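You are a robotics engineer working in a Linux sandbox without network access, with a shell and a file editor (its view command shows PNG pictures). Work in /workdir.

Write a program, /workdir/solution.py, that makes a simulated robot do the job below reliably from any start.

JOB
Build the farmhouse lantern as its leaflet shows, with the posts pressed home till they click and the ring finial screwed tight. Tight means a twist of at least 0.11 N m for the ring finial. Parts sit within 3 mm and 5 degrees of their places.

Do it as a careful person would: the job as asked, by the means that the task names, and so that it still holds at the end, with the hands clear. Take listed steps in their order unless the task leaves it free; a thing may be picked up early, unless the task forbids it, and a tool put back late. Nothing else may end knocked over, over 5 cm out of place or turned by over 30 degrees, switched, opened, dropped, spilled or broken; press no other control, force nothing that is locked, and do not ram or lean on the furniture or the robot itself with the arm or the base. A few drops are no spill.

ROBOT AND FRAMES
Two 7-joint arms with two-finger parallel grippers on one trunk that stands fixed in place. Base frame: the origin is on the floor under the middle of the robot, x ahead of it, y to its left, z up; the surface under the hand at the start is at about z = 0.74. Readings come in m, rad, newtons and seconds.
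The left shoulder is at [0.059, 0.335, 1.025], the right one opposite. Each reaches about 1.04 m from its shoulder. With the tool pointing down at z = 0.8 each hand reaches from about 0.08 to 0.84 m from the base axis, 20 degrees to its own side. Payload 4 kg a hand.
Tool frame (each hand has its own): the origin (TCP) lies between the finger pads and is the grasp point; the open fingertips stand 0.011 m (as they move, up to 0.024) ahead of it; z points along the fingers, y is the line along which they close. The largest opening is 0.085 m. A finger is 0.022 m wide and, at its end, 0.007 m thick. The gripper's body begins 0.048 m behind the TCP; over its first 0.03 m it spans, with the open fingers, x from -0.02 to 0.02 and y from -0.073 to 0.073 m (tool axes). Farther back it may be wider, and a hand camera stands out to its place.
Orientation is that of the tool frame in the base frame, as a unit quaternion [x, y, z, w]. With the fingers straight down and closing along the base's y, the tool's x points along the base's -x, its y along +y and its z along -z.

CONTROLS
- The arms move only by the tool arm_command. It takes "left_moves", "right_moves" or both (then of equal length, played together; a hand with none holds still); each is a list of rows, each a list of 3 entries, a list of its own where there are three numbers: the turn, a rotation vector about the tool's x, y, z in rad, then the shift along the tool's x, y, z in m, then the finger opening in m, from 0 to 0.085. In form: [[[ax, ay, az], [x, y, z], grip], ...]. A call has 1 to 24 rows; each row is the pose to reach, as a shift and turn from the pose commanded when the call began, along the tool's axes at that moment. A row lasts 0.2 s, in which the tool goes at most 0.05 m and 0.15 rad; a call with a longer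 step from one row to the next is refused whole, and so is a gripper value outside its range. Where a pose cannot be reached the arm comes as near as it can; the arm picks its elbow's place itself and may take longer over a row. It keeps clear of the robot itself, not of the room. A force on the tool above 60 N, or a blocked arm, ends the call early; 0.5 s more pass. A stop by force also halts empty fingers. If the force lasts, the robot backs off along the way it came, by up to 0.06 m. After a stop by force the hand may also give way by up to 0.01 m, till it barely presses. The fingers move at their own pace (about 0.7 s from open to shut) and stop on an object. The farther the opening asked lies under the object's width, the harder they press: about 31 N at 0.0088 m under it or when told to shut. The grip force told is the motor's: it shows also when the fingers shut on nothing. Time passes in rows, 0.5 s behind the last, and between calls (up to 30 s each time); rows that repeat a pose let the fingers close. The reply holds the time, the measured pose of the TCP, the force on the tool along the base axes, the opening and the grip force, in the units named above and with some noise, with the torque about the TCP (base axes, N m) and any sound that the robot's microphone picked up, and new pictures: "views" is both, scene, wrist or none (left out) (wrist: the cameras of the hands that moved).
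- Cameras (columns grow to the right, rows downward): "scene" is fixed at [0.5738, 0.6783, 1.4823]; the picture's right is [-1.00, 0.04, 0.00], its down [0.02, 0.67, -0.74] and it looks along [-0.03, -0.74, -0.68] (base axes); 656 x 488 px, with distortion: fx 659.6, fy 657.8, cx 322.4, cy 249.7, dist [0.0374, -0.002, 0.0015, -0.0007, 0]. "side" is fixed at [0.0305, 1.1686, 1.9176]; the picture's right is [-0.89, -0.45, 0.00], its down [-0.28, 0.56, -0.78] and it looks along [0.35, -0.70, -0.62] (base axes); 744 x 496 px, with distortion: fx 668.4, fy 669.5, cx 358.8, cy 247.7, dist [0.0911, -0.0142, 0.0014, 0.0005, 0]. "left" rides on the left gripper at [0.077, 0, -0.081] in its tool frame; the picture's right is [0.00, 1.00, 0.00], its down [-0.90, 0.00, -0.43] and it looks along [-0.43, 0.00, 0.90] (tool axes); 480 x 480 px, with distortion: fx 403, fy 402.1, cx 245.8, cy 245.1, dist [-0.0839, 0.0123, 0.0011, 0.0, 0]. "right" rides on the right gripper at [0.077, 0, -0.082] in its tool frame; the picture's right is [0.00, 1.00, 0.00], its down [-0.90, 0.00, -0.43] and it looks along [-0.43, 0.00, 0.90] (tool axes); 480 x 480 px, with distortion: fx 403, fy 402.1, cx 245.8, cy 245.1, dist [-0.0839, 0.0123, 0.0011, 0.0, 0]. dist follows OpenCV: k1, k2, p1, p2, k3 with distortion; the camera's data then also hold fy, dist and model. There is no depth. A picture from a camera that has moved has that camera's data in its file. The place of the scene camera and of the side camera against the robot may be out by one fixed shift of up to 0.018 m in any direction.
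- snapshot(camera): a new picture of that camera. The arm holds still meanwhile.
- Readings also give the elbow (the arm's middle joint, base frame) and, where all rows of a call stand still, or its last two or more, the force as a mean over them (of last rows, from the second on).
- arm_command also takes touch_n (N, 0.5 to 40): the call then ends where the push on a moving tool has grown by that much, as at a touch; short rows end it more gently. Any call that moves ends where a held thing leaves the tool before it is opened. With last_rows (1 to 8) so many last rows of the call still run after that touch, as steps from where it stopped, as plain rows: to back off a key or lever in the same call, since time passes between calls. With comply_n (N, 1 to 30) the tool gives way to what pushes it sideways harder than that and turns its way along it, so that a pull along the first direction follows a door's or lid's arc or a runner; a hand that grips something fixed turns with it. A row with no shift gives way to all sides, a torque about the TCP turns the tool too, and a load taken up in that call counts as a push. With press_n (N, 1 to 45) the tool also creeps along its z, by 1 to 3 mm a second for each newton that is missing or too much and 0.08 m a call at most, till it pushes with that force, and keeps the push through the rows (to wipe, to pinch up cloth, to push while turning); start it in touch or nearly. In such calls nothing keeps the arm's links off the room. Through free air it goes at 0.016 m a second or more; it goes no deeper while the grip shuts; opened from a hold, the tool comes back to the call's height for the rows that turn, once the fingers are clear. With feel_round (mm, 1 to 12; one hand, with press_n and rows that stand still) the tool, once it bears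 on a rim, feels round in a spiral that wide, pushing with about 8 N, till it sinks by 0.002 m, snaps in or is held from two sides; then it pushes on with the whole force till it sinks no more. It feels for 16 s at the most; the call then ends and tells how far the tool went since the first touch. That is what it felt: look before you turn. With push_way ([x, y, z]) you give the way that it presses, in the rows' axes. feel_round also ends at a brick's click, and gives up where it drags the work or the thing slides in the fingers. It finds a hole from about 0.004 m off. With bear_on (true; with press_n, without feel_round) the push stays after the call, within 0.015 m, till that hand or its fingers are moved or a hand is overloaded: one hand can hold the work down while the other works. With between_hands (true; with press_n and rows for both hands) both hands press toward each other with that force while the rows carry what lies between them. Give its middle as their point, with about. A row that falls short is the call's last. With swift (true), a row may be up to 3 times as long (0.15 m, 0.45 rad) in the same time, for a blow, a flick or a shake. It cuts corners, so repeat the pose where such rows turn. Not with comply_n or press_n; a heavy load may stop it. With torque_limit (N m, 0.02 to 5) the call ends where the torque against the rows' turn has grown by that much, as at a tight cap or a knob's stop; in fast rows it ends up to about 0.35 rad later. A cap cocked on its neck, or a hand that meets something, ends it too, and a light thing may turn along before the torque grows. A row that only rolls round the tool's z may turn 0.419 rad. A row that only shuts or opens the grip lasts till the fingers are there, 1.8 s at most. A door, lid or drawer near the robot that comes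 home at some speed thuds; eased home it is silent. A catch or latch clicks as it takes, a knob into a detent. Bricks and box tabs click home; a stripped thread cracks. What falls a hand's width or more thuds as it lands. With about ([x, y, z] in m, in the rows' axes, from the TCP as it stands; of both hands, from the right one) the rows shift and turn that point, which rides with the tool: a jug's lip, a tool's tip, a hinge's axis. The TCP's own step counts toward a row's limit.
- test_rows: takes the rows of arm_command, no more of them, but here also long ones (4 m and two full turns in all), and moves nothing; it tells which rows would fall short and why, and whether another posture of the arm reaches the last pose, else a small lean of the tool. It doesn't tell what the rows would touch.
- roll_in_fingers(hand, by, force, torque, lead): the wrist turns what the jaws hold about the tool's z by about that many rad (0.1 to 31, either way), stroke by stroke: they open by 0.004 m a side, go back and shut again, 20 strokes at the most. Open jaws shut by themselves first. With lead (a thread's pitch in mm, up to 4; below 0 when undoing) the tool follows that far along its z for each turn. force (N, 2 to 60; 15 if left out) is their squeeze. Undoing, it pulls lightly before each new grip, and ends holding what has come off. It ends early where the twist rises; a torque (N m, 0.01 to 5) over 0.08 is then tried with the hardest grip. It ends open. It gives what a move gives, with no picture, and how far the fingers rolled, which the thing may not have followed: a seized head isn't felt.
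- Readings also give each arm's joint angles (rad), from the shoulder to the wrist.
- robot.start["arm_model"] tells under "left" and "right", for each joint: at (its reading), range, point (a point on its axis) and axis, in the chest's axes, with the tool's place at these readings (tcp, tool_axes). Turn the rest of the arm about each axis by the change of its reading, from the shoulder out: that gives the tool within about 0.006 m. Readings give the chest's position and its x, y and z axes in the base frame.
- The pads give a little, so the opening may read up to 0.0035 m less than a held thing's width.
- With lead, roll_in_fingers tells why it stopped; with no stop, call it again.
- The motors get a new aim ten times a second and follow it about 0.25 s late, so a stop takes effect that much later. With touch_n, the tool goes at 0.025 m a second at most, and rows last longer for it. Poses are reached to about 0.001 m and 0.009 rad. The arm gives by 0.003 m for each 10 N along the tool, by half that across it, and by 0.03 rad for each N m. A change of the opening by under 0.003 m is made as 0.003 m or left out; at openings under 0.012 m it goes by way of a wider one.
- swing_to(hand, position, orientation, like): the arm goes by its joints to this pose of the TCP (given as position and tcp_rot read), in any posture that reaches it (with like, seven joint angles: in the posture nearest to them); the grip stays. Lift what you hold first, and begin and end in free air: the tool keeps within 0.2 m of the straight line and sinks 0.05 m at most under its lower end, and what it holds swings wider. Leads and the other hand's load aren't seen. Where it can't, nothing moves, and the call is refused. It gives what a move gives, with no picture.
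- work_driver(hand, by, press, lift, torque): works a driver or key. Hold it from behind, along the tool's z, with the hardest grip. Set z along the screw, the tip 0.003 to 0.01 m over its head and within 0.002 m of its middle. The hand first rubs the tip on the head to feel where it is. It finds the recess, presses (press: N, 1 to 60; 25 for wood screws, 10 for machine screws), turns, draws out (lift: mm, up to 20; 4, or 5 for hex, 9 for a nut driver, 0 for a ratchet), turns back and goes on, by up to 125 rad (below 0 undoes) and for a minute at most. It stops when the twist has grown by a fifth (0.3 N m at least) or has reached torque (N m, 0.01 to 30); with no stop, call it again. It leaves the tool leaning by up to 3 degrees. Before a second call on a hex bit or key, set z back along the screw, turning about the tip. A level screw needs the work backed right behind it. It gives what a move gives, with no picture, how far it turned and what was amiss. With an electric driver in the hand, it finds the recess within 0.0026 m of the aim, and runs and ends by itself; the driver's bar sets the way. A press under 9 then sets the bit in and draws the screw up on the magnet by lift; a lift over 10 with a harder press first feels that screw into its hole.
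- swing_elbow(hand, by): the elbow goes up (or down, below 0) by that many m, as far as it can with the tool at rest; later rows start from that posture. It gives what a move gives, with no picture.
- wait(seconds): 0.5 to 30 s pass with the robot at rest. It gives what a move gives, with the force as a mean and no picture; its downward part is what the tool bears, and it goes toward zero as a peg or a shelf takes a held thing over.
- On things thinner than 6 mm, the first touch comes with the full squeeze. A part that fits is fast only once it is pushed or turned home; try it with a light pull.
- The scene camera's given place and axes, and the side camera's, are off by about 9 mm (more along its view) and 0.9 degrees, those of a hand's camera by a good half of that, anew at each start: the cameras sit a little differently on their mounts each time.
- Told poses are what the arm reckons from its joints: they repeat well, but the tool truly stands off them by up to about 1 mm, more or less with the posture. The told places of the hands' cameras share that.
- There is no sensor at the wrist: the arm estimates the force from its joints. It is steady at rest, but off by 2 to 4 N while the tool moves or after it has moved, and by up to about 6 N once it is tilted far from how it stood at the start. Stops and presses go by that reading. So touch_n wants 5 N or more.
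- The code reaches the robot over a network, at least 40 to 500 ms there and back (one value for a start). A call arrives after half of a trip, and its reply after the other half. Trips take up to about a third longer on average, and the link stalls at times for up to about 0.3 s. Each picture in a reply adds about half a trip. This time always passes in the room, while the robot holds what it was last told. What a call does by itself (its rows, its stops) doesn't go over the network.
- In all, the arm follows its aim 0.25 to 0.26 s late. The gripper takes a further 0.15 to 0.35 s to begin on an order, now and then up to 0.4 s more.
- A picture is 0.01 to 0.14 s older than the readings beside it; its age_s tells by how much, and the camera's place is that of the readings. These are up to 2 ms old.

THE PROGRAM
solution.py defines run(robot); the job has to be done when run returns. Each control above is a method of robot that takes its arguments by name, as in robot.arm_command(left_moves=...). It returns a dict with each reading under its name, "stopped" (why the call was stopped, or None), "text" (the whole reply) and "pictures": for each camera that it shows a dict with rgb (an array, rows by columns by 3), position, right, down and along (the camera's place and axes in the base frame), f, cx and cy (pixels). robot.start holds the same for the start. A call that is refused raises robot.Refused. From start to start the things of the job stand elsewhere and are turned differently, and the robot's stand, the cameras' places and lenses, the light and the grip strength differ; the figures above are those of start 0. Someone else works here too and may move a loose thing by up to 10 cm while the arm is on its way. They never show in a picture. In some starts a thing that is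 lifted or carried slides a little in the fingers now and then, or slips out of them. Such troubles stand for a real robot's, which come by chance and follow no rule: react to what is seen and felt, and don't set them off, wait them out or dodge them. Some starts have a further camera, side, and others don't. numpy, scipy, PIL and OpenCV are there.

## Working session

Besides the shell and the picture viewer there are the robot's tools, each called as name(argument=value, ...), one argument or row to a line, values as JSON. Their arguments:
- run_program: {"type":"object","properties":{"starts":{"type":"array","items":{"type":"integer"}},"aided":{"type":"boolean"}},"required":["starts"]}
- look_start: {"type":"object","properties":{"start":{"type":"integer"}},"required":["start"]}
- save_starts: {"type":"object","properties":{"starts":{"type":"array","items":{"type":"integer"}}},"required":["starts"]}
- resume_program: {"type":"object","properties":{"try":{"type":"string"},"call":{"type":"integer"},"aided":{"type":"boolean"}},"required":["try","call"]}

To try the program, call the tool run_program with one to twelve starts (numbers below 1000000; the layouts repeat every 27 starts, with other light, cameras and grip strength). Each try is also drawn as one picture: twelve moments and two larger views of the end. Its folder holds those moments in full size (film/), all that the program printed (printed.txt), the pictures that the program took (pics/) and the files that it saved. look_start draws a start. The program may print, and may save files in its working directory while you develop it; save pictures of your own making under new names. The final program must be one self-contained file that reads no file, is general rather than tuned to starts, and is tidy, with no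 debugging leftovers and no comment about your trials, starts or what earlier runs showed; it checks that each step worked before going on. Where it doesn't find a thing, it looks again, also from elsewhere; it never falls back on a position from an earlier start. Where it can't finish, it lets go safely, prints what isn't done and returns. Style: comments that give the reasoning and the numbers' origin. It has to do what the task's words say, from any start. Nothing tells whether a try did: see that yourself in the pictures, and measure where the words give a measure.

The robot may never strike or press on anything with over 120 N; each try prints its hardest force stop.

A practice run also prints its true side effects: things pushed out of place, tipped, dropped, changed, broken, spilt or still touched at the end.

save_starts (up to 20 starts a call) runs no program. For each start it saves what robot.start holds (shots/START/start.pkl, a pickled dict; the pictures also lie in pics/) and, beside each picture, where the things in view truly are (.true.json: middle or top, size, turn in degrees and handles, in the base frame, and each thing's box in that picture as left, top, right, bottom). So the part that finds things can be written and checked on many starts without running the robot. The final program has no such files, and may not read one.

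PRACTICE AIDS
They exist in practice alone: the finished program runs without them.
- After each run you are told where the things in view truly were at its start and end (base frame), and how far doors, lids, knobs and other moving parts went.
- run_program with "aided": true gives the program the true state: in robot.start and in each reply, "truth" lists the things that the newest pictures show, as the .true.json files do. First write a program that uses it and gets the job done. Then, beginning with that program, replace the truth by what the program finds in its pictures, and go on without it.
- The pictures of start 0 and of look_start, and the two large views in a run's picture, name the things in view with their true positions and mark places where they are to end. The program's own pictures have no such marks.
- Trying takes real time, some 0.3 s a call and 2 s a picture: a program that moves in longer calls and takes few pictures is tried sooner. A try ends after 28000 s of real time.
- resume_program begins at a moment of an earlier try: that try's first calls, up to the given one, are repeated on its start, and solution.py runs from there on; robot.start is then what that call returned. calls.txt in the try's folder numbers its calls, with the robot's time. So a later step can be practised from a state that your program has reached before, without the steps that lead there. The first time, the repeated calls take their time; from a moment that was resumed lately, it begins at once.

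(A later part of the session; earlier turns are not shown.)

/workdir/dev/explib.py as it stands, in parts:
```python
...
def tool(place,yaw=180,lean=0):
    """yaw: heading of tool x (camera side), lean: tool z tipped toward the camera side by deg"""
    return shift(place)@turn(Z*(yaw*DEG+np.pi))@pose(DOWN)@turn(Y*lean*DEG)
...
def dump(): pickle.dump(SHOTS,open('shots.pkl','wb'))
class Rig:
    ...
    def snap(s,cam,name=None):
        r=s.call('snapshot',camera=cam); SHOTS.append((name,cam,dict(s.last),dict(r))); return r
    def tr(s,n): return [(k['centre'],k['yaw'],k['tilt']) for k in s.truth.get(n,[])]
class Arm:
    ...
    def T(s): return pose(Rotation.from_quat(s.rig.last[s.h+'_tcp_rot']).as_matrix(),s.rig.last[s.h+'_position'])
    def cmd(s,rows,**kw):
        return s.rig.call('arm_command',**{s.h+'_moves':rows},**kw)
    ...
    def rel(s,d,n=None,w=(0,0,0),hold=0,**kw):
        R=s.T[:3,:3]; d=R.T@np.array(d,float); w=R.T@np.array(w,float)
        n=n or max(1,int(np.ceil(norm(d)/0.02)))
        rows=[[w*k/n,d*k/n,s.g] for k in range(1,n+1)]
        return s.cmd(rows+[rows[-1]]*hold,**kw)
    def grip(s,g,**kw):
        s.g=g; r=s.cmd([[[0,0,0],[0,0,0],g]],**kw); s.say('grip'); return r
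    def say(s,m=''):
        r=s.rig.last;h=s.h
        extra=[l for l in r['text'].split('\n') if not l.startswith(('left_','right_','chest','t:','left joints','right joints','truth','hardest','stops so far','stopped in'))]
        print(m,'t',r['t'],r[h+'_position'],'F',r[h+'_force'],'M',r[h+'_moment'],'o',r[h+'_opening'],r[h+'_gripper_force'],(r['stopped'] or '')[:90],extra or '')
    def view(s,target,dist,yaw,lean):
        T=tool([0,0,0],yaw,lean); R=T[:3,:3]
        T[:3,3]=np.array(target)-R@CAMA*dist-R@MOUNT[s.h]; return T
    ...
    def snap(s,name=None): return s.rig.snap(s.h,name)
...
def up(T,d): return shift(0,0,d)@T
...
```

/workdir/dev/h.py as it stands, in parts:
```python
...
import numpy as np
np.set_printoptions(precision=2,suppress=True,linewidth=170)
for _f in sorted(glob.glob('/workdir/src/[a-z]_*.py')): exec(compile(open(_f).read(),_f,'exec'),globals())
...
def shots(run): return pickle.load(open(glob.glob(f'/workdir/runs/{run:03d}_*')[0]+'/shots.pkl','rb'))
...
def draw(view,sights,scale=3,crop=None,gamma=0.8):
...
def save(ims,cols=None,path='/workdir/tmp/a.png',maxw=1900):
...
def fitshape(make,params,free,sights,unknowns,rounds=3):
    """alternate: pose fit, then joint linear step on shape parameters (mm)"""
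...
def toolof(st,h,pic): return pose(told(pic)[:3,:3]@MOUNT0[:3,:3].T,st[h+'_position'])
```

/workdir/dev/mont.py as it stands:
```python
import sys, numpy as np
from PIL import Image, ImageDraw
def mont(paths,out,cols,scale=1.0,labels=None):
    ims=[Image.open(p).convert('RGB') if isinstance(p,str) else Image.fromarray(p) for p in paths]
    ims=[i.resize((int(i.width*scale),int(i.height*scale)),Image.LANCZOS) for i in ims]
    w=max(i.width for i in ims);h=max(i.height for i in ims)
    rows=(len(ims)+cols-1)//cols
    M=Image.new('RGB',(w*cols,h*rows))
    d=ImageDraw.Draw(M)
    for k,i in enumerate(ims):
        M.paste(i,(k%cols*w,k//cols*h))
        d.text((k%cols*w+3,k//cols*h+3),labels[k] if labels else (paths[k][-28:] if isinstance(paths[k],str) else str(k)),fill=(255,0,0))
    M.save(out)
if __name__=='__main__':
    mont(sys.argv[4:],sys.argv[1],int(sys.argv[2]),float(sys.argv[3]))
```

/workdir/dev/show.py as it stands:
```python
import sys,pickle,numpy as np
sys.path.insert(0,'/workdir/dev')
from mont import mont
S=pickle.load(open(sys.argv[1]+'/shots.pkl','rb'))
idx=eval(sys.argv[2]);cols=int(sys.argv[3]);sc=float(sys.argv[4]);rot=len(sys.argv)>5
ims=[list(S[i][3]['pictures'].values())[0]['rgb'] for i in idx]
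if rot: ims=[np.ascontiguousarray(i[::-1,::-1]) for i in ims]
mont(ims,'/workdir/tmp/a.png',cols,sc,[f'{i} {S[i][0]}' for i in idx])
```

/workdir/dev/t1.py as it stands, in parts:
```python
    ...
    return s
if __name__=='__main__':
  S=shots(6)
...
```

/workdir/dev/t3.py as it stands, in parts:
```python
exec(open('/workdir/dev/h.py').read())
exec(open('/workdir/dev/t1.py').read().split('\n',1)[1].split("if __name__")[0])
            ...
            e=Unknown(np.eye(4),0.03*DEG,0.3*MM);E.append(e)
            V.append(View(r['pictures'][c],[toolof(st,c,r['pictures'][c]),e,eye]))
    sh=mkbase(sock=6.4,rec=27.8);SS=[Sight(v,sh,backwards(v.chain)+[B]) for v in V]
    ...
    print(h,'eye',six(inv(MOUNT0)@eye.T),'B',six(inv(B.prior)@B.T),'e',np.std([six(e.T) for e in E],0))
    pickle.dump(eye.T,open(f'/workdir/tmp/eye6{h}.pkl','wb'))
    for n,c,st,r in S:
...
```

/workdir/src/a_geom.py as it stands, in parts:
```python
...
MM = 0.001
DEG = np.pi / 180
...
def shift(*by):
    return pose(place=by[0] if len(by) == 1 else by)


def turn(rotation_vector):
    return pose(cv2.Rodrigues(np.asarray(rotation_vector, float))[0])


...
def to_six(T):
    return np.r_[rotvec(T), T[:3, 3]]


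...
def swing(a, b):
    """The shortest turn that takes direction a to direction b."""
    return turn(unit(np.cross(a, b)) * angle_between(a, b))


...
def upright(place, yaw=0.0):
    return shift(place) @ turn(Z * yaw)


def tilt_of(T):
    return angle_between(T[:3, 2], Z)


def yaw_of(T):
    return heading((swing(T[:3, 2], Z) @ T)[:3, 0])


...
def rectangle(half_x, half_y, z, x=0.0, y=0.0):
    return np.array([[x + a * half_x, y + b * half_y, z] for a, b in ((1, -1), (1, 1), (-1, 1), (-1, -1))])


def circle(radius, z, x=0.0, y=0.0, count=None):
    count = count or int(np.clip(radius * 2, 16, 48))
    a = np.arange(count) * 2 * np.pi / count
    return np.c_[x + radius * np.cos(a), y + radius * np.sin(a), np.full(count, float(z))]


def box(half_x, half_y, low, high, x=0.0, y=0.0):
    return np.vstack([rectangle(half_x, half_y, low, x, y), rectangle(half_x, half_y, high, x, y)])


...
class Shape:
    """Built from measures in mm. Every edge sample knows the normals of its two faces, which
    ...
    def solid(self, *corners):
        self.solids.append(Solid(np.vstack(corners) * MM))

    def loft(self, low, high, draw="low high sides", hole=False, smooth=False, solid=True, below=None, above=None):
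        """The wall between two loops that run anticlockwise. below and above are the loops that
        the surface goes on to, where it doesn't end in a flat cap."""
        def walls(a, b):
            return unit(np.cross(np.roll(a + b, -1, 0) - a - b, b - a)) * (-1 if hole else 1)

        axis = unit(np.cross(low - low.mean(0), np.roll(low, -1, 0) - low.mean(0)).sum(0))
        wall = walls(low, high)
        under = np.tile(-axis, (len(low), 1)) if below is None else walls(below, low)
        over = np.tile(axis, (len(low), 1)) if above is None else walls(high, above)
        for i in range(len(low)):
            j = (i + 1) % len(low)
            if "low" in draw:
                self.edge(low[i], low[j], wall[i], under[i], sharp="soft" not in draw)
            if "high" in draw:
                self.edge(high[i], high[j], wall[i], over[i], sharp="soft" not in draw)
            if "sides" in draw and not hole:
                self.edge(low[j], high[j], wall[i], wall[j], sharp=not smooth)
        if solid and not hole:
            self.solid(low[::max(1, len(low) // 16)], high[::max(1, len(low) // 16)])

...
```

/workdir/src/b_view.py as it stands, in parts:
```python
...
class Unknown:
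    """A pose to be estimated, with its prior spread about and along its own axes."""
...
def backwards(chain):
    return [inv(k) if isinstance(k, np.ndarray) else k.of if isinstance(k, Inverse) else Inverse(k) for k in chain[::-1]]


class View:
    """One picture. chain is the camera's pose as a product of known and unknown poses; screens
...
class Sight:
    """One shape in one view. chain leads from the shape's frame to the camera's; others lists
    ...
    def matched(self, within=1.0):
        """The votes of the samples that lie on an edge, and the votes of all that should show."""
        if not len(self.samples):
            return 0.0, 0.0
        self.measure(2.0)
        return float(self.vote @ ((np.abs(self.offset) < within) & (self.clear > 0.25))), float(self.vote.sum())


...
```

View /workdir/tmp/a.png

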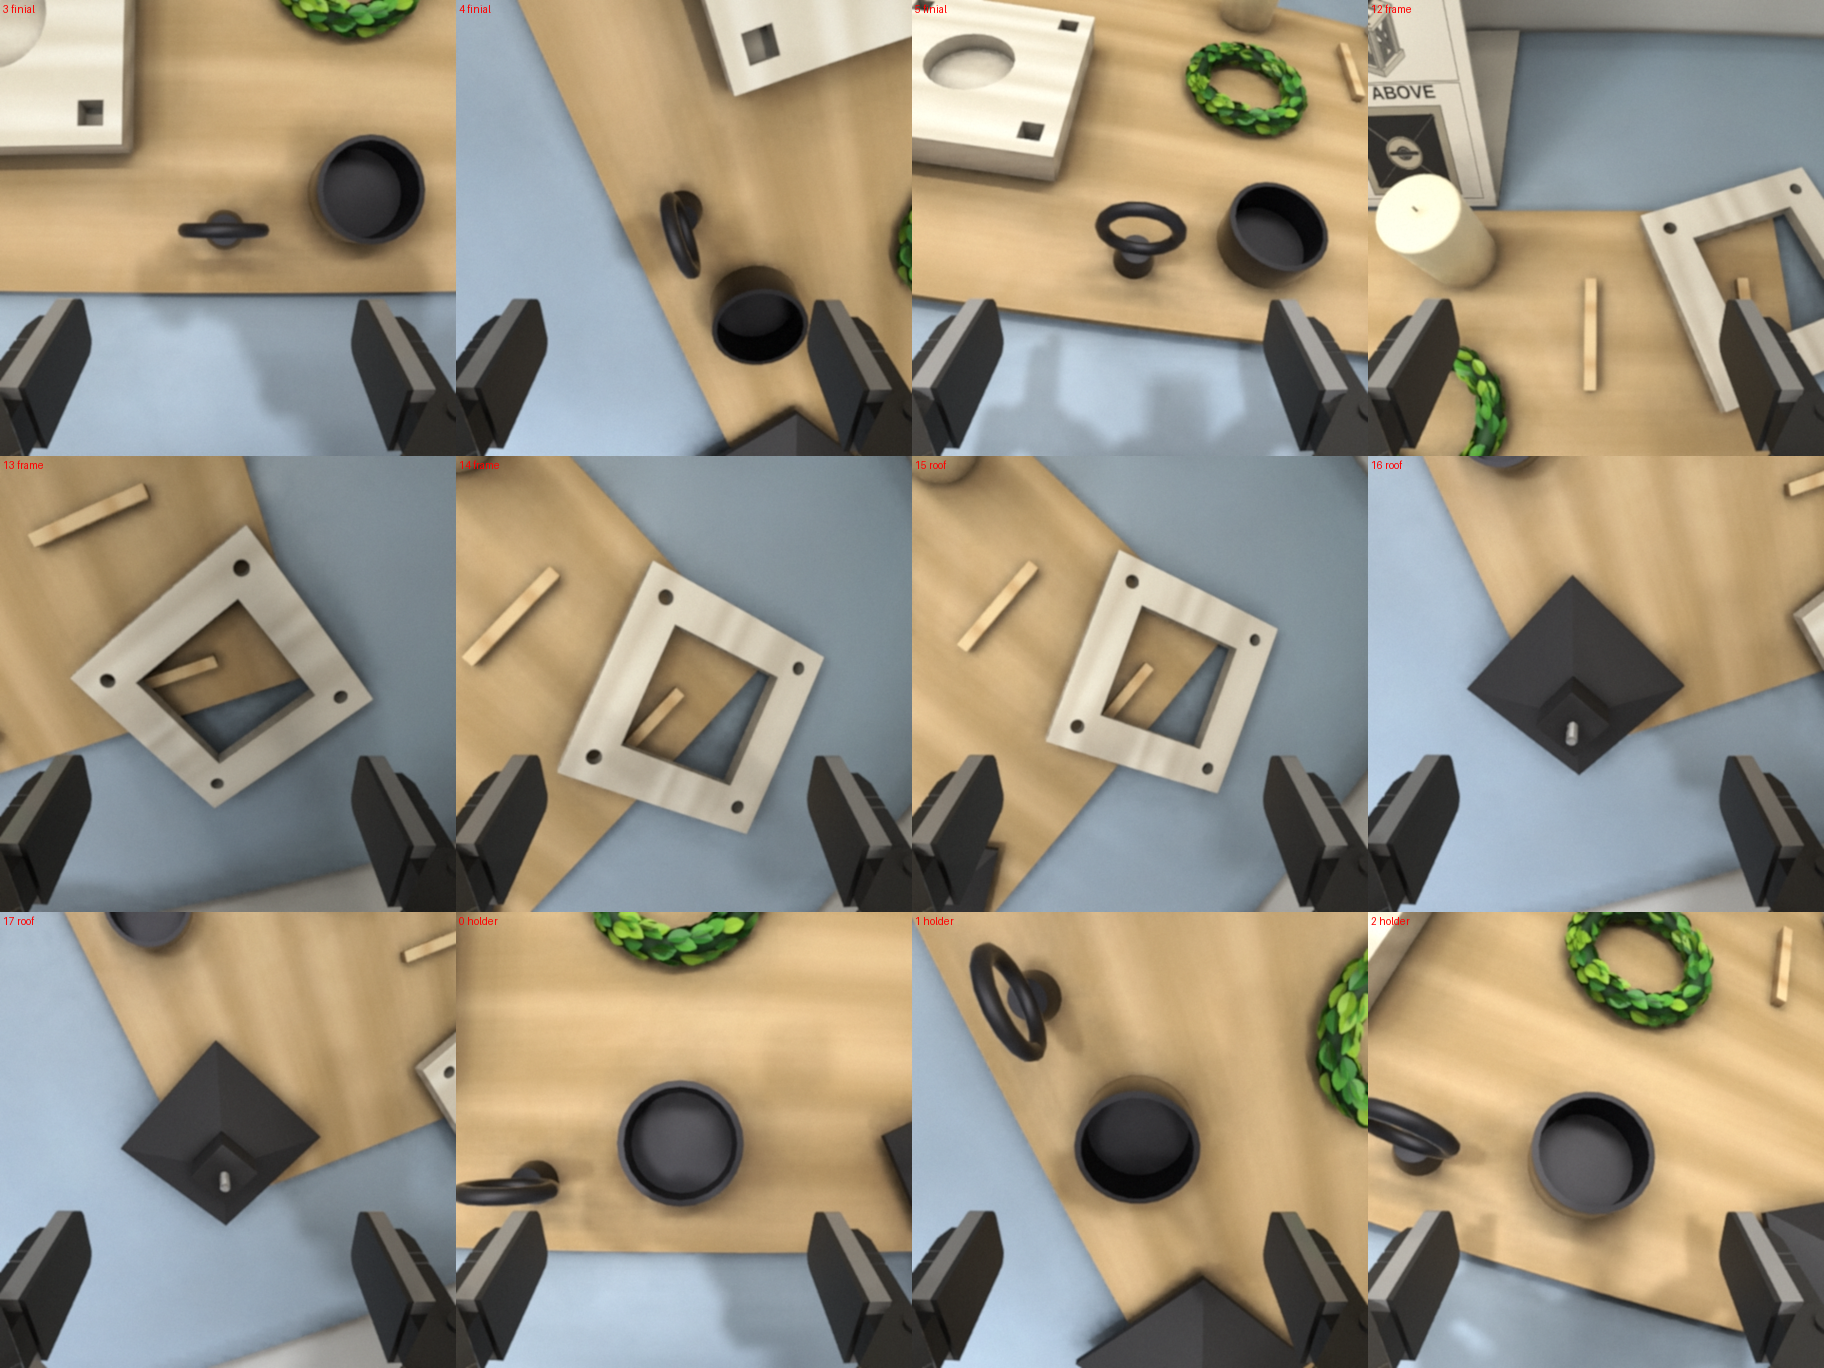

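```bash
cd /workdir; cat > dev/t4.py <<'E'
exec(open('/workdir/dev/h.py').read())
EYE={h:pickle.load(open(f'/workdir/tmp/eye6{h}.pkl','rb')) for h in('left','right')}
def views(run,idx):
    S=shots(run);V=[];E=[]
    for i in idx:
        n,c,st,r=S[i];e=Unknown(np.eye(4),0.03*DEG,0.2*MM);E.append(e)
        V.append(View(r['pictures'][c],[toolof(st,c,r['pictures'][c]),e,EYE[c]]))
    return V,E
def go(mk,p,free,V,E,U,reach=(16,12,8,6,4,3,2,2),rounds=4):
    sh=mk(**p);SS=[Sight(v,sh,backwards(v.chain)+[U]) for v in V]
    for s in SS: s.mine=True
    print('match',fit(SS,[U]+E,reach))
    if free: fitshape(mk,p,free,SS,[U]+E,rounds)
    print('pose',U.T[:3,3]*1000,'yaw',yaw_of(U.T)/DEG,'tilt',tilt_of(U.T)/DEG,[np.round(s.matched()) for s in SS])
    return SS
def mkframe(half=68,op=40,at=52,r=4.7,th=12):
    s=Shape(); s.loft(rectangle(half,half,-th),rectangle(half,half,0),solid=False)
    s.loft(rectangle(op,op,-th),rectangle(op,op,0),'high',hole=True)
    for a in(-1,1):
        s.solid(box(half,(half-op)/2,-th,0,0,a*(half+op)/2));s.solid(box((half-op)/2,half,-th,0,a*(half+op)/2,0))
        for b in(-1,1): s.loft(circle(r,-10,a*at,b*at,16),circle(r,0,a*at,b*at,16),'high',hole=True)
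    return s
def mkroof(half=56,e0=4,e1=7,ch=16,c0=45,c1=65,sr=3,top=83):
    s=Shape(dark=True)
    s.loft(rectangle(half,half,e0),rectangle(half,half,e1),'low sides',above=rectangle(ch,ch,c0))
    s.loft(rectangle(half,half,e1),rectangle(ch,ch,c0),'low sides',below=rectangle(half,half,e0))
    s.loft(rectangle(ch,ch,c0),rectangle(ch,ch,c1),'high sides')
    return s
if __name__=='__main__':
    V,E=views(7,[12,13,14,15])
    U=Unknown(shift(0.743,-0.419,0.765)@turn(X*5*DEG)@turn(Z*-161*DEG),5*DEG,10*MM)
    SS=go(mkframe,dict(half=68,op=40,at=52,r=4.7,th=12),['op','at','r','th'],V,E,U)
    print(repr(to_six(U.T)))
    out=[draw(v,SS,2,'auto') for v in V[1:3]]
    V,E=views(7,[16,17])
    U=Unknown(upright([0.497,-0.375,0.749],-155*DEG),[0.01*DEG,0.01*DEG,2*DEG],[2*MM,2*MM,0.01*MM])
    SS=go(mkroof,dict(half=56,e0=4,e1=7,ch=16,c0=45,c1=65),['e1','ch','c0','c1'],V,E,U)
    out+=[draw(v,SS,3,'auto',0.5) for v in V]
    save(out,2)
E
python3 dev/t4.py
```

```text
match 0.8833486539915422
{'op': (39.9, 0.03), 'at': (51.99, 0.05), 'r': (4.55, 0.05), 'th': (0.27, 0.29)} medres 0.081
pose [ 743.05 -418.99  764.95] yaw -161.15246790294228 tilt 4.520825674697975 [array([360., 424.]), array([493., 493.]), array([547., 563.]), array([550., 552.])]
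array([-0.11,  0.02, -2.81,  0.74, -0.42,  0.76])
match 0.39415090221505317
{'e1': (10.66, 0.22), 'ch': (16.0, 0.17), 'c0': (41.85, 0.75), 'c1': (64.78, 0.47)} medres 0.213
pose [ 496.01 -375.81  749.  ] yaw -155.07636951651224 tilt 0.00027873104705380123 [array([136., 539.]), array([386., 534.])]
```

View /workdir/tmp/a.png

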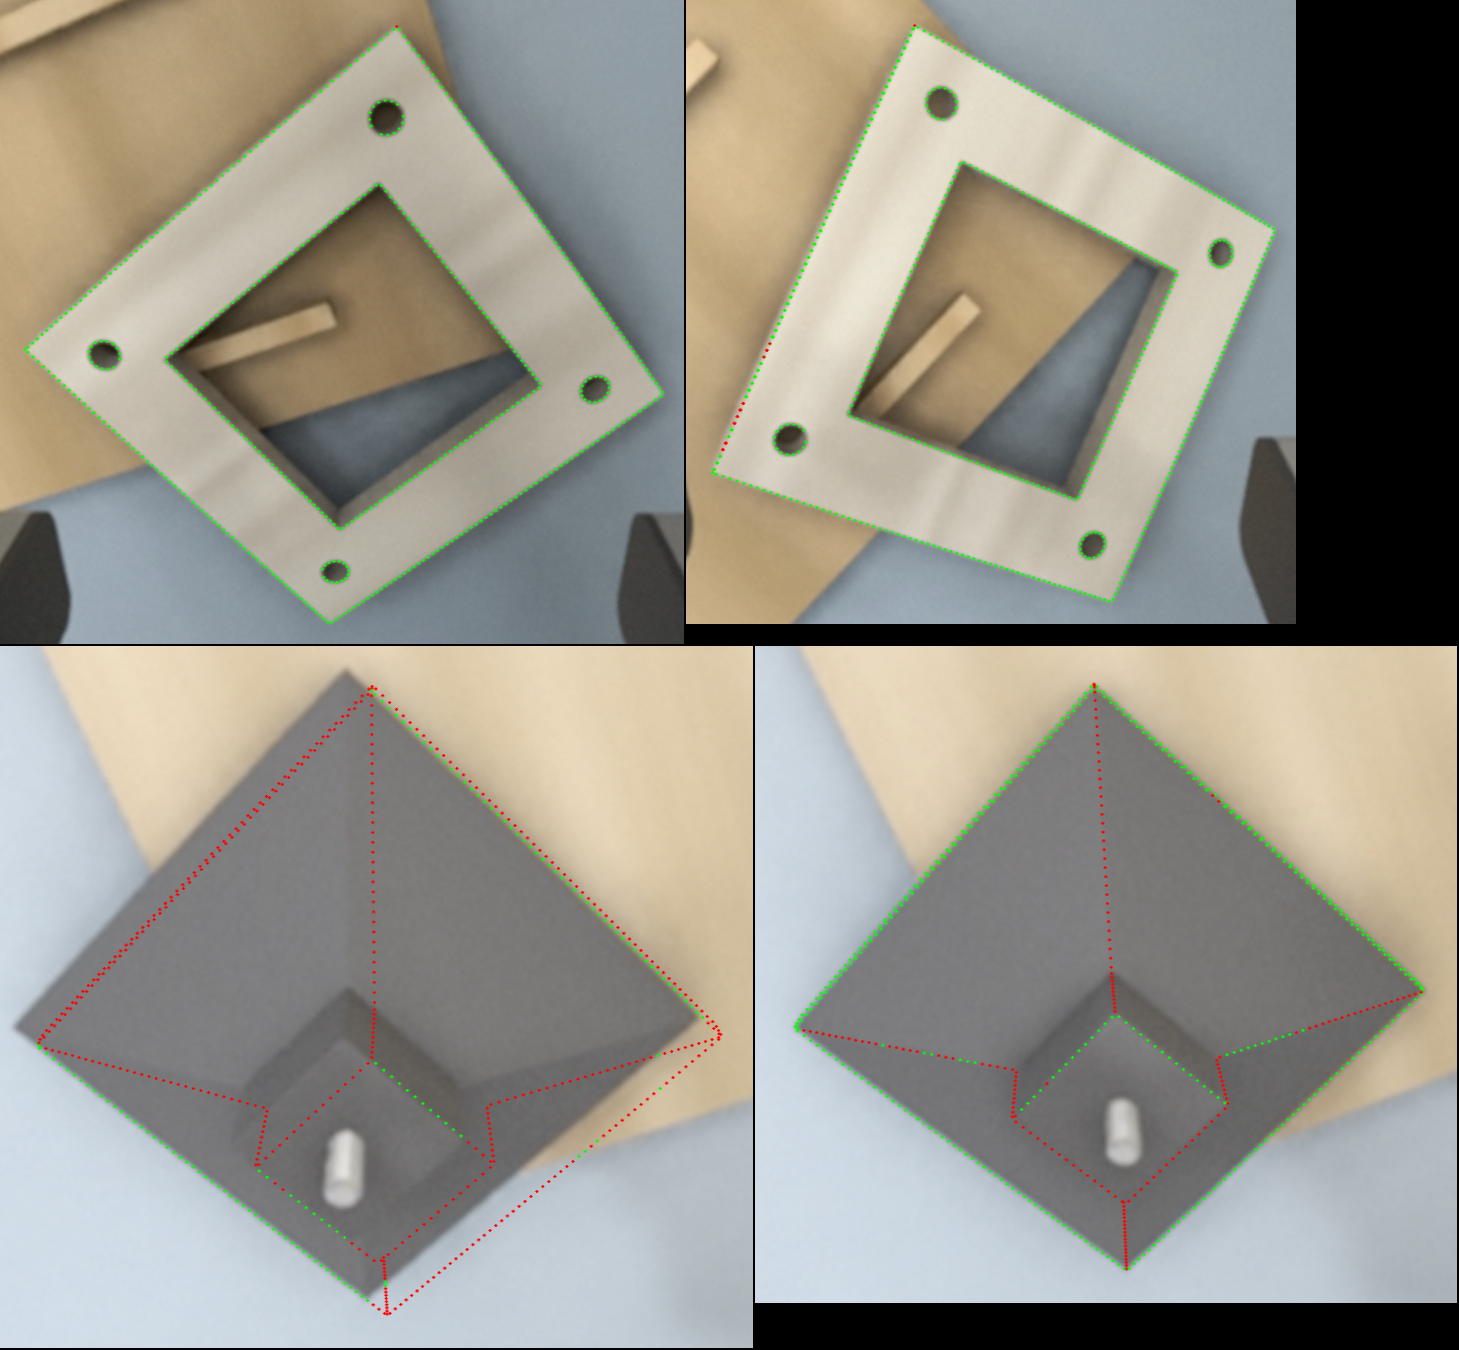

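```bash
cd /workdir; sed -i 's/np.set_printoptions(precision=2/np.set_printoptions(precision=3/' dev/h.py; python3 dev/t4.py | sed -n 4p; cat src/a_geom.py dev/explib.py > solution.py; cat >> solution.py <<'E'
def run(robot):
    G=Rig(robot);L,R=G.L,G.R;L.g=0.085
    B=np.array([0.61,-0.015,0.773])
    L.go(tool([0.55,0.2,1.05],0,20))
    L.swing(L.view(B+[0,0,0.15],0.25,-65,85),10)
    R.go(up(R.T,0.1))
    F=shift(0.74305,-0.41899,0.76495)@turn([-0.107,0.022,-2.811])@turn(Z*np.pi)
    g=tool([0,0.054,-0.009],0,10)@shift(0,0,-0.0235)
    R.swing(up(F@g,0.08));R.grip(0.05);R.snap('frame pre')
    R.go(F@g);R.grip(0.0);R.go(up(F@g,0.05));R.say('lifted');R.snap('held frame');print(G.tr('top frame'))
    R.go(up(F@g,0.2))
    T=shift(B+[0,0,0.142])@g
    R.swing(up(T,0.05));R.go(up(T,0.016),hold=2);R.say('above');R.snap('frame above');L.snap('frame side');print(G.tr('top frame'))
    R.rel([0,0,-0.02],n=8,touch_n=6);R.say('touch');L.snap('frame touch');print(G.tr('top frame'))
    R.grip(0.05);R.go(up(R.T,0.08));R.snap('frame in');L.snap('frame in');print(G.tr('top frame'))
    # roof
    F=upright([0.4965,-0.3755,0.749],25*DEG)
    g=tool([0,0,0.05],0,10)@shift(0,0,-0.0232)
    R.swing(up(F@g,0.2));R.go(up(F@g,0.08));R.grip(0.06);R.snap('roof pre')
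    R.go(F@g);R.grip(0.0);R.go(up(F@g,0.05));R.say('lifted');R.snap('held roof');print(G.tr('lantern roof'))
    R.go(up(F@g,0.22))
    T=shift(B+[0,0,0.137])@g
    R.swing(up(T,0.05));L.snap('roof side');R.go(up(T,0.016),hold=2);R.say('above');R.snap('roof above');L.snap('roof side');print(G.tr('lantern roof'))
    R.rel([0,0,-0.025],n=10,touch_n=6);R.say('touch');L.snap('roof touch');print(G.tr('lantern roof'))
    R.grip(0.06);R.go(shift(-0.03,-0.03,0.06)@R.T);R.snap('roof in');L.snap('roof in');print(G.tr('lantern roof'))
    R.swing(R.view(B+[0,0,0.2],0.2,65,85),10);R.snap('stud');L.go(L.view(B+[0,0,0.2],0.16,-65,80));L.snap('stud')
    dump()
E
```

```text
array([-0.111,  0.017, -2.811,  0.743, -0.419,  0.765])
```

```bash
cd /workdir; sed -i 's/turn(\[-0.107,0.022,-2.811\])/turn([-0.111,0.017,-2.811])/' solution.py
```

```text
(no output)
```

resume_program(
  try="009_start21",
  call=274,
  aided=true,
)

```text
start 21: the program ran to its end; ended at 499 s after 45 calls; force stops 0; side effects: none; picture: runs/010_start21/film.png
truly, at the start (base frame, m): candle holder middle [0.52, -0.205, 0.762], turned -90.0 degrees; boxwood candle ring middle [0.652, -0.201, 0.757], turned -96.0 degrees; pillar candle middle [0.758, -0.207, 0.788], turned 4.0 degrees; cross panel middle [0.525, 0.305, 0.813], turned -90.0 degrees; cross panel middle [0.59, 0.305, 0.813], turned -90.0 degrees; cross panel middle [0.655, 0.305, 0.813], turned -90.0 degrees; cross panel middle [0.72, 0.305, 0.813], turned -90.0 degrees; top frame middle [0.743, -0.419, 0.759], turned -161.0 degrees; lantern roof middle [0.497, -0.375, 0.79], turned -155.0 degrees; roof disc middle [0.505, 0.103, 0.762], turned -90.0 degrees; corner post middle [0.525, 0.175, 0.83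], turned -90.0 degrees; corner post middle [0.59, 0.175, 0.83], turned -90.0 degrees; corner post middle [0.655, 0.175, 0.83], turned -90.0 degrees; corner post middle [0.72, 0.175, 0.83], turned -90.0 degrees; ring finial middle [0.5, -0.133, 0.776], turned -90.0 degrees; lantern base middle [0.61, -0.015, 0.761], turned -90.0 degrees
truly, at the end (base frame, m): candle holder middle [0.612, -0.013, 0.776], turned -90.0 degrees; boxwood candle ring middle [0.612, -0.01, 0.783], turned -97.0 degrees; pillar candle middle [0.612, -0.011, 0.806], turned 5.0 degrees; cross panel middle [0.653, -0.148, 0.752], turned -178.0 degrees; cross panel middle [0.559, -0.011, 0.838], turned -91.0 degrees; cross panel middle [0.488, 0.071, 0.767], turned 137.0 degrees; cross panel middle [0.606, 0.044, 0.95], turned -1.0 degrees; top frame middle [0.609, -0.037, 0.919], turned 180.0 degrees; lantern roof middle [0.61, -0.017, 0.962], turned 180.0 degrees; roof disc middle [0.505, 0.103, 0.762], turned -90.0 degrees; corner post middle [0.662, -0.066, 0.841], turned -92.0 degrees; corner post middle [0.558, -0.063, 0.84], turned -91.0 degrees; corner post middle [0.665, 0.038, 0.84], turned -91.0 degrees; corner post middle [0.56, 0.041, 0.838], turned -93.0 degrees; ring finial middle [0.5, -0.133, 0.776], turned -90.0 degrees; lantern base middle [0.613, -0.013, 0.763], turned -91.0 degrees
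swing dt 10.5 dq [ 0.02  0.    0.03 -0.01  0.    0.03 -0.01] q [-0.34  0.86 -0.23  2.14 -1.78  1.28  3.03] err [-0.   0.1 -0.3] [ 0.3 -0.1 -0.3]  
swing dt 7.1 dq [-0.  0.  0. -0. -0.  0.  0.] q [-0.09  0.95  0.    0.96 -0.07  1.16  0.44] err [-0.  -0.  -0.1] [ 0.2 -0.4  0.6]  
grip t 444.8 [0.7229, -0.3687, 0.8601] F [-0.2, -0.1, -0.7] M [-0.03, -0.05, 0.24] o 0.05 0.1  
grip t 447.4 [0.7227, -0.3697, 0.7815] F [-0.3, 0.4, 0.3] M [0.06, -0.07, 0.08] o 0.0279 23.1  
lifted t 448.4 [0.7227, -0.3689, 0.8306] F [-1.6, -0.3, -2.4] M [0.02, -0.2, 0.03] o 0.0279 23.7  
[([0.743, -0.418, 0.809], -161.0, 5)]
swing dt 3.9 dq [-0.    0.    0.   -0.01 -0.    0.01  0.01] q [ 0.64  0.8   0.    0.87  0.11  1.33 -0.66] err [ 0.  -0.2 -0.1] [-0.1 -0.1 -0.1]  
above t 455.1 [0.607, 0.0388, 0.9513] F [-3.0, -1.1, 8.5] M [0.03, -0.35, 0.13] o 0.0288 23.8  
[([0.611, -0.015, 0.937], 180.0, 6)]
touch t 457.7 [0.6064, 0.0401, 0.9307] F [-1.4, 0.1, 7.2] M [0.29, -0.11, 0.32] o 0.0304 24.2  
[([0.612, -0.01, 0.936], -180.0, 22)]
grip t 460.3 [0.6064, 0.039, 0.9304] F [-0.6, -1.5, -0.4] M [0.11, -0.06, 0.2] o 0.0496 0.1  
[([0.61, -0.016, 0.927], 180.0, 16)]
swing dt 5.0 dq [-0.01  0.   -0.    0.    0.    0.   -0.  ] q [-0.18  0.23 -0.    1.69 -0.11  1.08  0.66] err [ 0.1 -0.2  0.2] [-0.7  0.2  1.1]  
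grip t 470.3 [0.4943, -0.377, 0.9033] F [-1.5, 1.0, -0.9] M [-0.18, -0.23, 0.1] o 0.0601 0.1  
grip t 473.1 [0.492, -0.377, 0.8218] F [-1.3, -1.9, -0.8] M [0.13, -0.41, 0.14] o 0.0319 23.7  
lifted t 474.2 [0.4933, -0.3772, 0.8723] F [1.1, -2.3, -2.8] M [0.34, 0.1, 0.22] o 0.0319 23.8  
[([0.498, -0.375, 0.841], -156.0, 0)]
swing dt 4.3 dq [ 0.    0.01  0.01 -0.01 -0.01  0.01  0.01] q [ 0.57  0.7  -0.    0.9   0.1   1.39 -0.58] err [-0.1 -0.2  0.1] [ 0.7 -0.5 -0.1]  
above t 481.8 [0.6052, -0.0157, 1.0004] F [-1.5, 0.3, 2.5] M [-0.19, -0.34, -0.01] o 0.0319 23.3  
[([0.611, -0.016, 0.963], 180.0, 1)]
touch t 483.7 [0.605, -0.0152, 0.9995] F [0.2, 0.8, 0.9] M [0.06, 0.02, 0.14] o 0.0319 23.7 stopped in row 4 (right hand): the force on the tool changed by as much as was asked; the  
[([0.611, -0.016, 0.962], 180.0, 2)]
grip t 485.3 [0.6051, -0.0154, 0.9996] F [0.0, 0.7, -0.4] M [-0.08, 0.02, 0.13] o 0.0605 0.0  
[([0.61, -0.017, 0.962], 180.0, 2)]
swing dt 11.1 dq [ 0.01 -0.    0.02 -0.   -0.    0.01 -0.  ] q [-0.31  0.81 -0.24  2.08 -1.8   1.25  2.92] err [-0.1 -0.3 -0.1] [ 0.4  0.4 -0.3]
```

```bash
cd /workdir; python3 dev/show.py runs/010_start21 "range(len(S))" 5 0.78
```

```text
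(no output)
```

View /workdir/tmp/a.png

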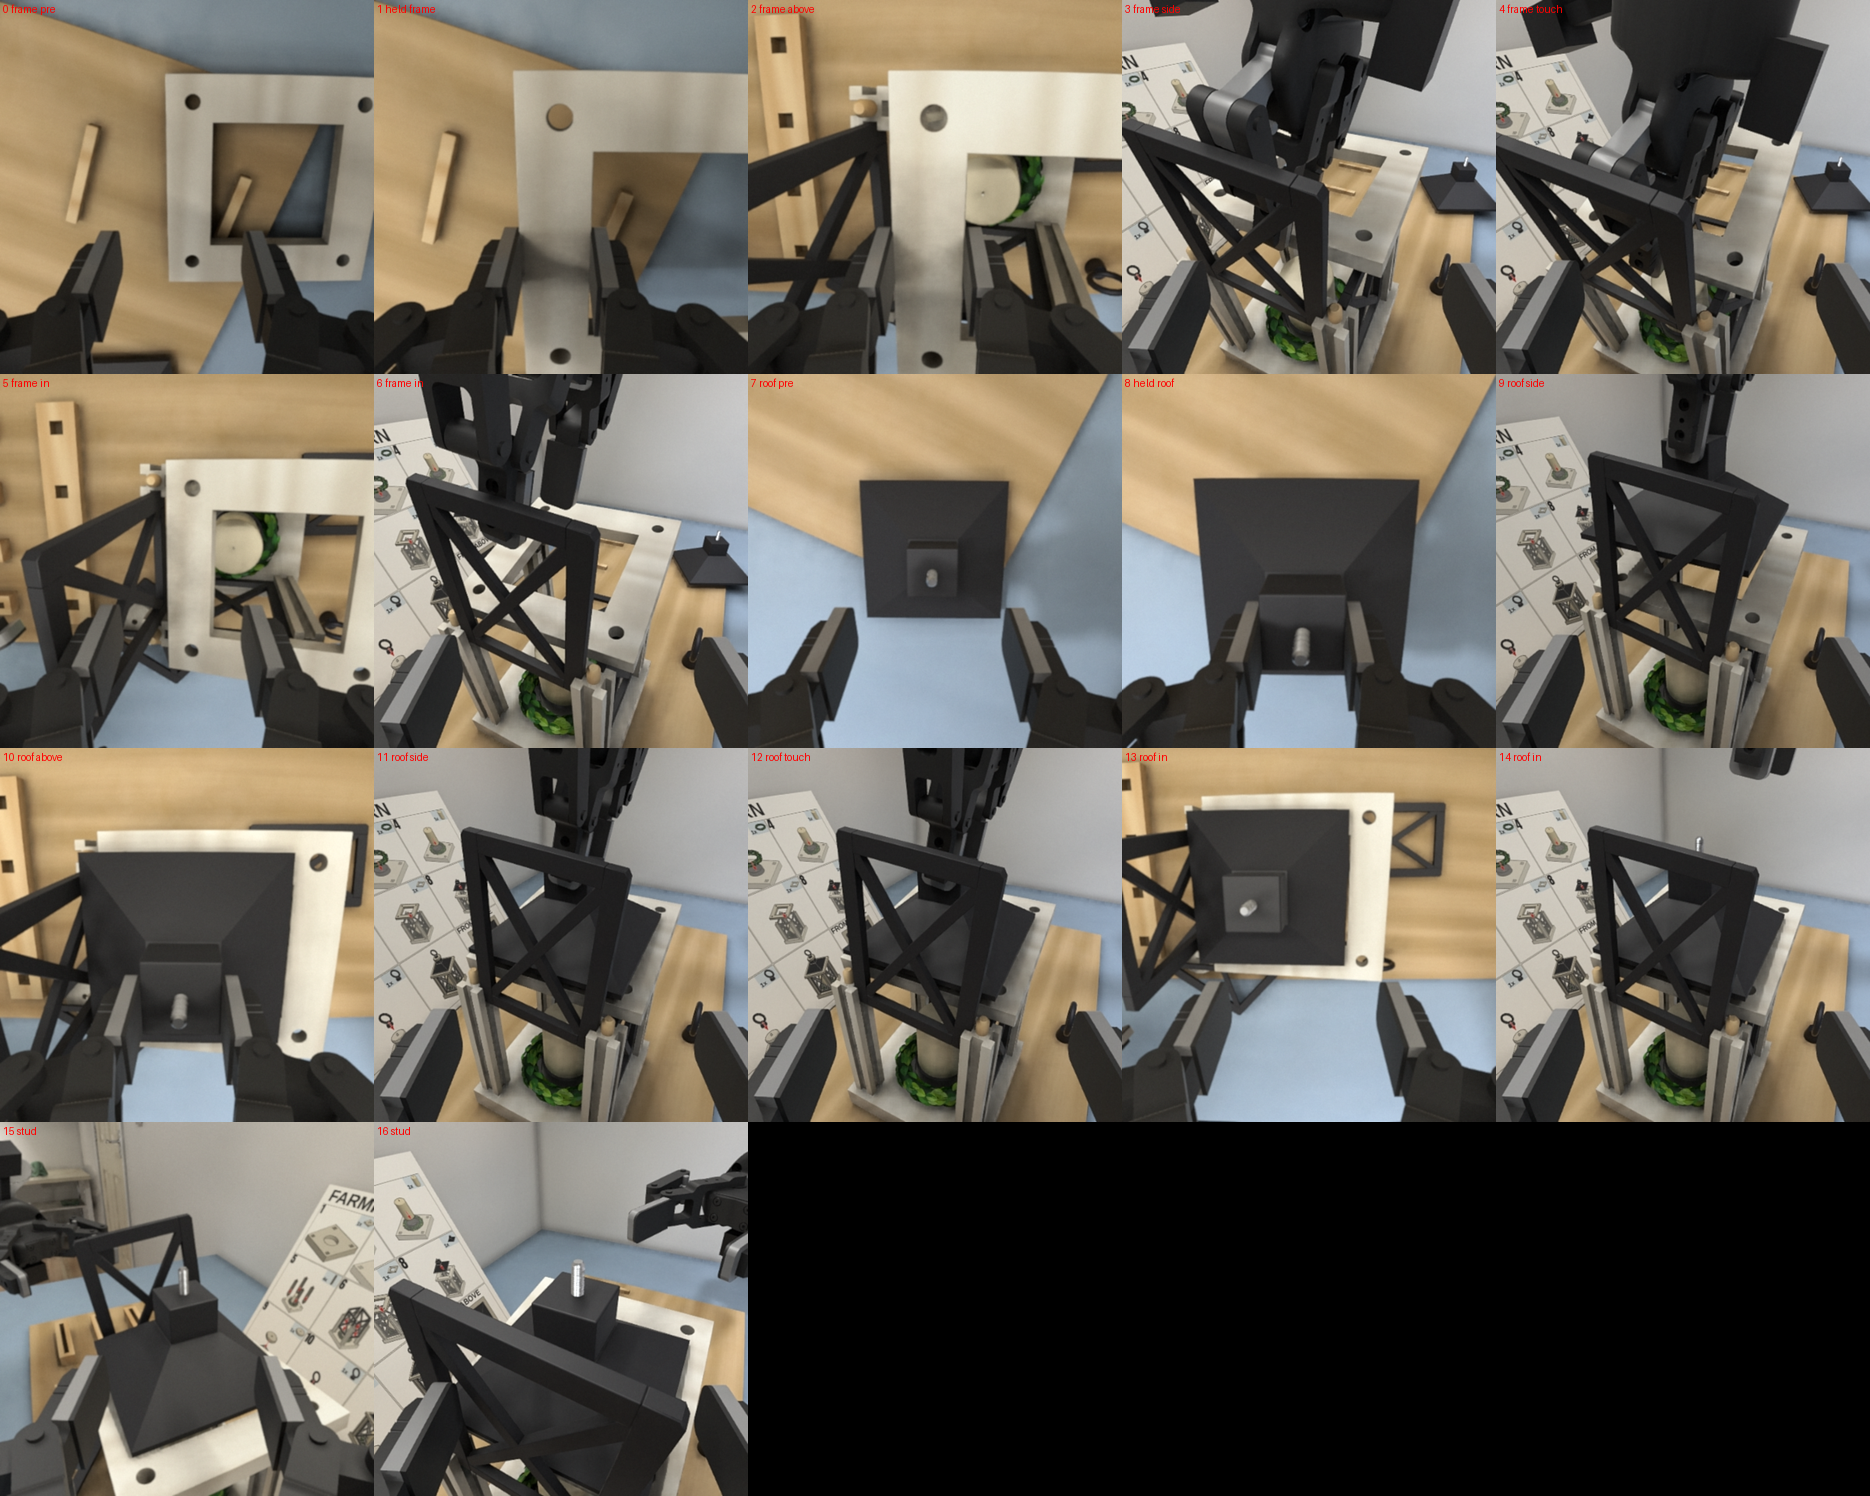

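View /workdir/runs/010_start21/film.png

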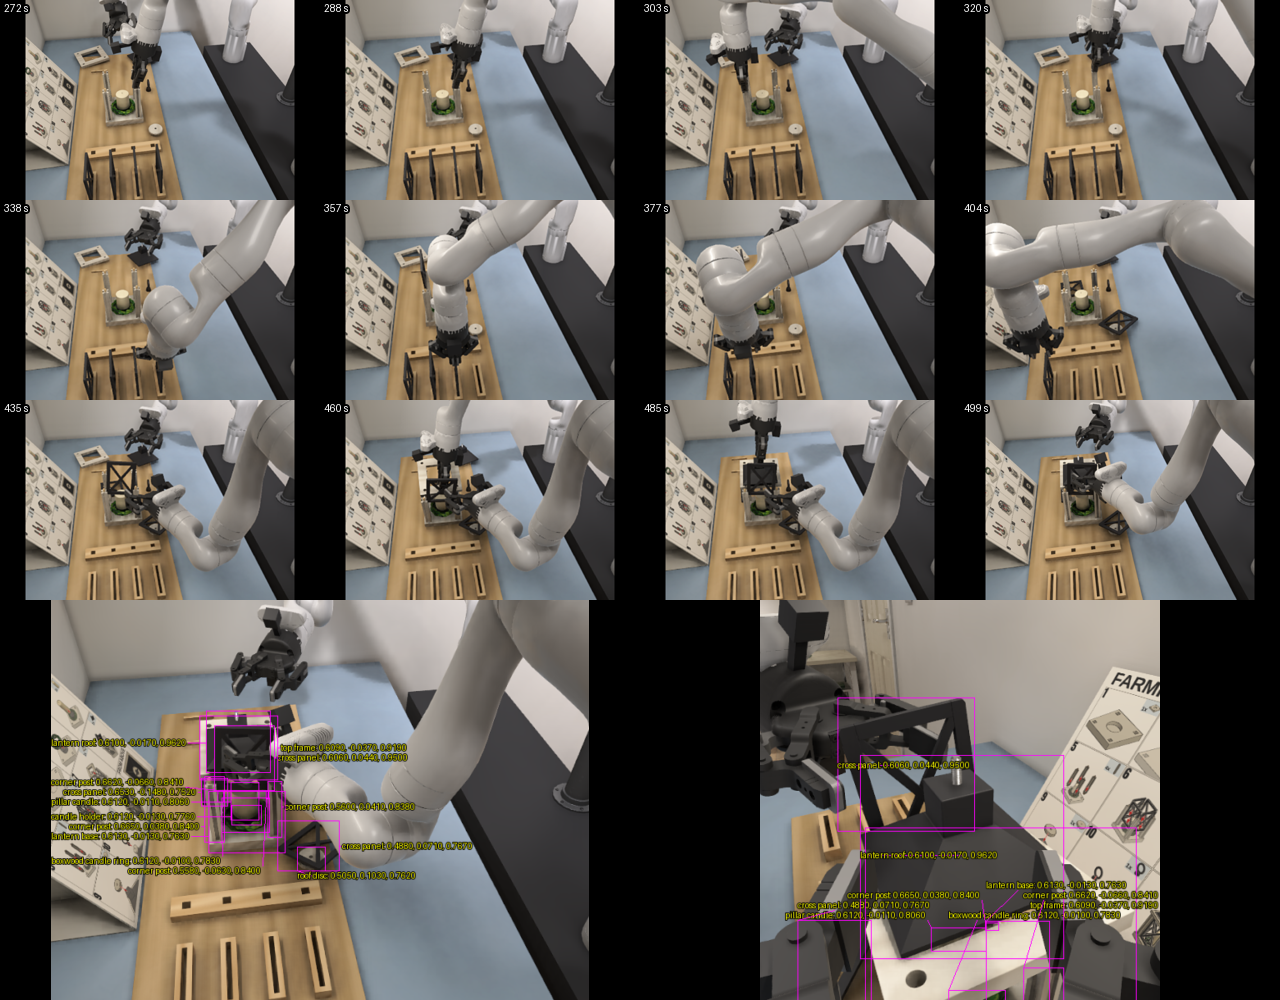

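```bash
cd /workdir; tail -n 22 runs/008_start21/solution.py; cat src/a_geom.py dev/explib.py > solution.py; cat >> solution.py <<'E'
def run(robot):
    G=Rig(robot);L,R=G.L,G.R;L.g=0.04
    B=np.array([0.61,-0.015,0.773])
    R.swing(tool([0.5,-0.35,1.0],0,0))
    for k,(x,sx,sy) in enumerate([(0.525,1,-1),(0.59,-1,-1),(0.655,1,1),(0.72,-1,1)]):
        T=tool([x,0.175,0.885],0,15)
        L.swing(up(T,0.08));L.grip(0.04);L.go(T);L.grip(0.005);L.go(up(T,0.05));L.go(shift(-0.02,0,0.17)@T)
        T=tool([0.61+sx*0.052,-0.015+sy*0.052,0.893],0,15)
        L.go(up(T,0.17));L.go(up(T,0.016),hold=2);L.rel([0,0,-0.02],n=8,touch_n=6);L.say('touch');L.grip(0.04);L.go(up(L.T,0.07))
        print(G.tr('corner post'))
        T=tool([0.61+sx*0.052,-0.015+sy*0.052,0.904],0,0)@shift(0,0,-0.0238)
        L.go(up(T,0.03),g=0.013);L.go(up(T,0.008))
        L.rel([0,0,-0.02],n=8,touch_n=6)
        r=L.cmd([[[0,0,0],[0,0,0],L.g]]*8,press_n=26);L.say('press')
        L.rel([0,0,0.1]);print(G.tr('corner post'))
    L.grip(0.085)
    L.go(tool([0.55,0.2,1.05],0,20))
    L.swing(L.view(B+[0,0,0.15],0.25,-65,85),10)
    F=shift(0.74305,-0.41899,0.76495)@turn([-0.111,0.017,-2.811])@turn(Z*np.pi)
    g=tool([0,0.054,-0.009],0,10)@shift(0,0,-0.0235)
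    R.swing(up(F@g,0.08));R.grip(0.05)
    R.go(F@g);R.grip(0.0);R.go(up(F@g,0.05));R.say('lifted');R.snap('held frame');print(G.tr('top frame'))
    R.go(up(F@g,0.2))
    T=shift(B+[0,0,0.142])@g
    R.swing(up(T,0.05));R.go(up(T,0.016),hold=2);R.say('above');R.snap('frame above');L.snap('frame side');print(G.tr('top frame'))
    R.rel([0,0,-0.02],n=8,touch_n=6);R.say('touch');L.snap('frame touch');print(G.tr('top frame'))
    R.grip(0.05);R.go(up(R.T,0.08));R.snap('frame in');L.snap('frame in');print(G.tr('top frame'))
    # roof
    F=upright([0.4965,-0.3755,0.749],25*DEG)
    g=tool([0,0,0.05],0,10)@shift(0,0,-0.0232)
    R.swing(up(F@g,0.2));R.go(up(F@g,0.08));R.grip(0.06)
    R.go(F@g);R.grip(0.0);R.go(up(F@g,0.05));R.say('lifted');R.snap('held roof');print(G.tr('lantern roof'))
    R.go(up(F@g,0.22))
    T=shift(B+[0,0,0.137])@g
    R.swing(up(T,0.09));L.snap('roof side');R.go(up(T,0.016),hold=2);R.say('above');R.snap('roof above');L.snap('roof side');print(G.tr('lantern roof'))
    R.rel([0,0,-0.025],n=10,touch_n=6);R.say('touch');L.snap('roof touch');print(G.tr('lantern roof'))
    R.grip(0.06);R.go(shift(-0.03,-0.03,0.06)@R.T);R.snap('roof in');L.snap('roof in');print(G.tr('lantern roof'))
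    R.swing(R.view(B+[0,0,0.2],0.2,65,85),10);R.snap('stud');L.go(L.view(B+[0,0,0.2],0.16,-65,80));L.snap('stud')
    dump()
E
```

```text
    r=G.call('swing_elbow',hand='left',by=0.3);print(r['left_elbow'],r['left_joint angles'],r['t'])
    R.go(R.view(B+[0,0,0.06],0.30,90,80));print(G.last['right_elbow'],G.last['right_joint angles'])
    for k,(x,sx,sy) in enumerate([(0.525,1,-1),(0.59,-1,-1),(0.655,1,1),(0.72,-1,1)]):
        T=tool([x,0.175,0.885],0,15)
        L.go(up(T,0.09),g=0.045);
        if k==0: L.snap('post rack')
        L.go(T);L.grip(0.005);L.go(up(T,0.07));L.say('lifted');L.snap('held post');print(G.last['left_elbow'],G.last['left_joint angles'])
        L.go(up(T,0.19))
        T=tool([0.61+sx*0.052,-0.015+sy*0.052,0.889],0,15)
        L.go(up(T,0.185));L.go(up(T,0.024),hold=2);L.say('above');L.snap('post above');R.snap('post side')
        L.rel([0,0,-0.03],n=12,touch_n=6);L.say('touch')
        if k==0:
            R.snap('post touch')
            for j in range(8):
                L.rel([0,0,-0.0015],n=1,hold=2);L.say('push')
                if G.last['left_force'][2]>30: break
        else:
            way=L.T[:3,:3].T@[0,0,-1]
            r=L.cmd([[[0,0,0],[0,0,0],L.g]]*8,press_n=25,push_way=way,**({'feel_round':3} if k>1 else {}));L.say('press')
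        print(G.tr('corner post'))
        L.grip(0.04);L.go(up(L.T,0.06));R.snap('post in');print(G.tr('corner post'),G.tr('lantern base'))
    dump()
```

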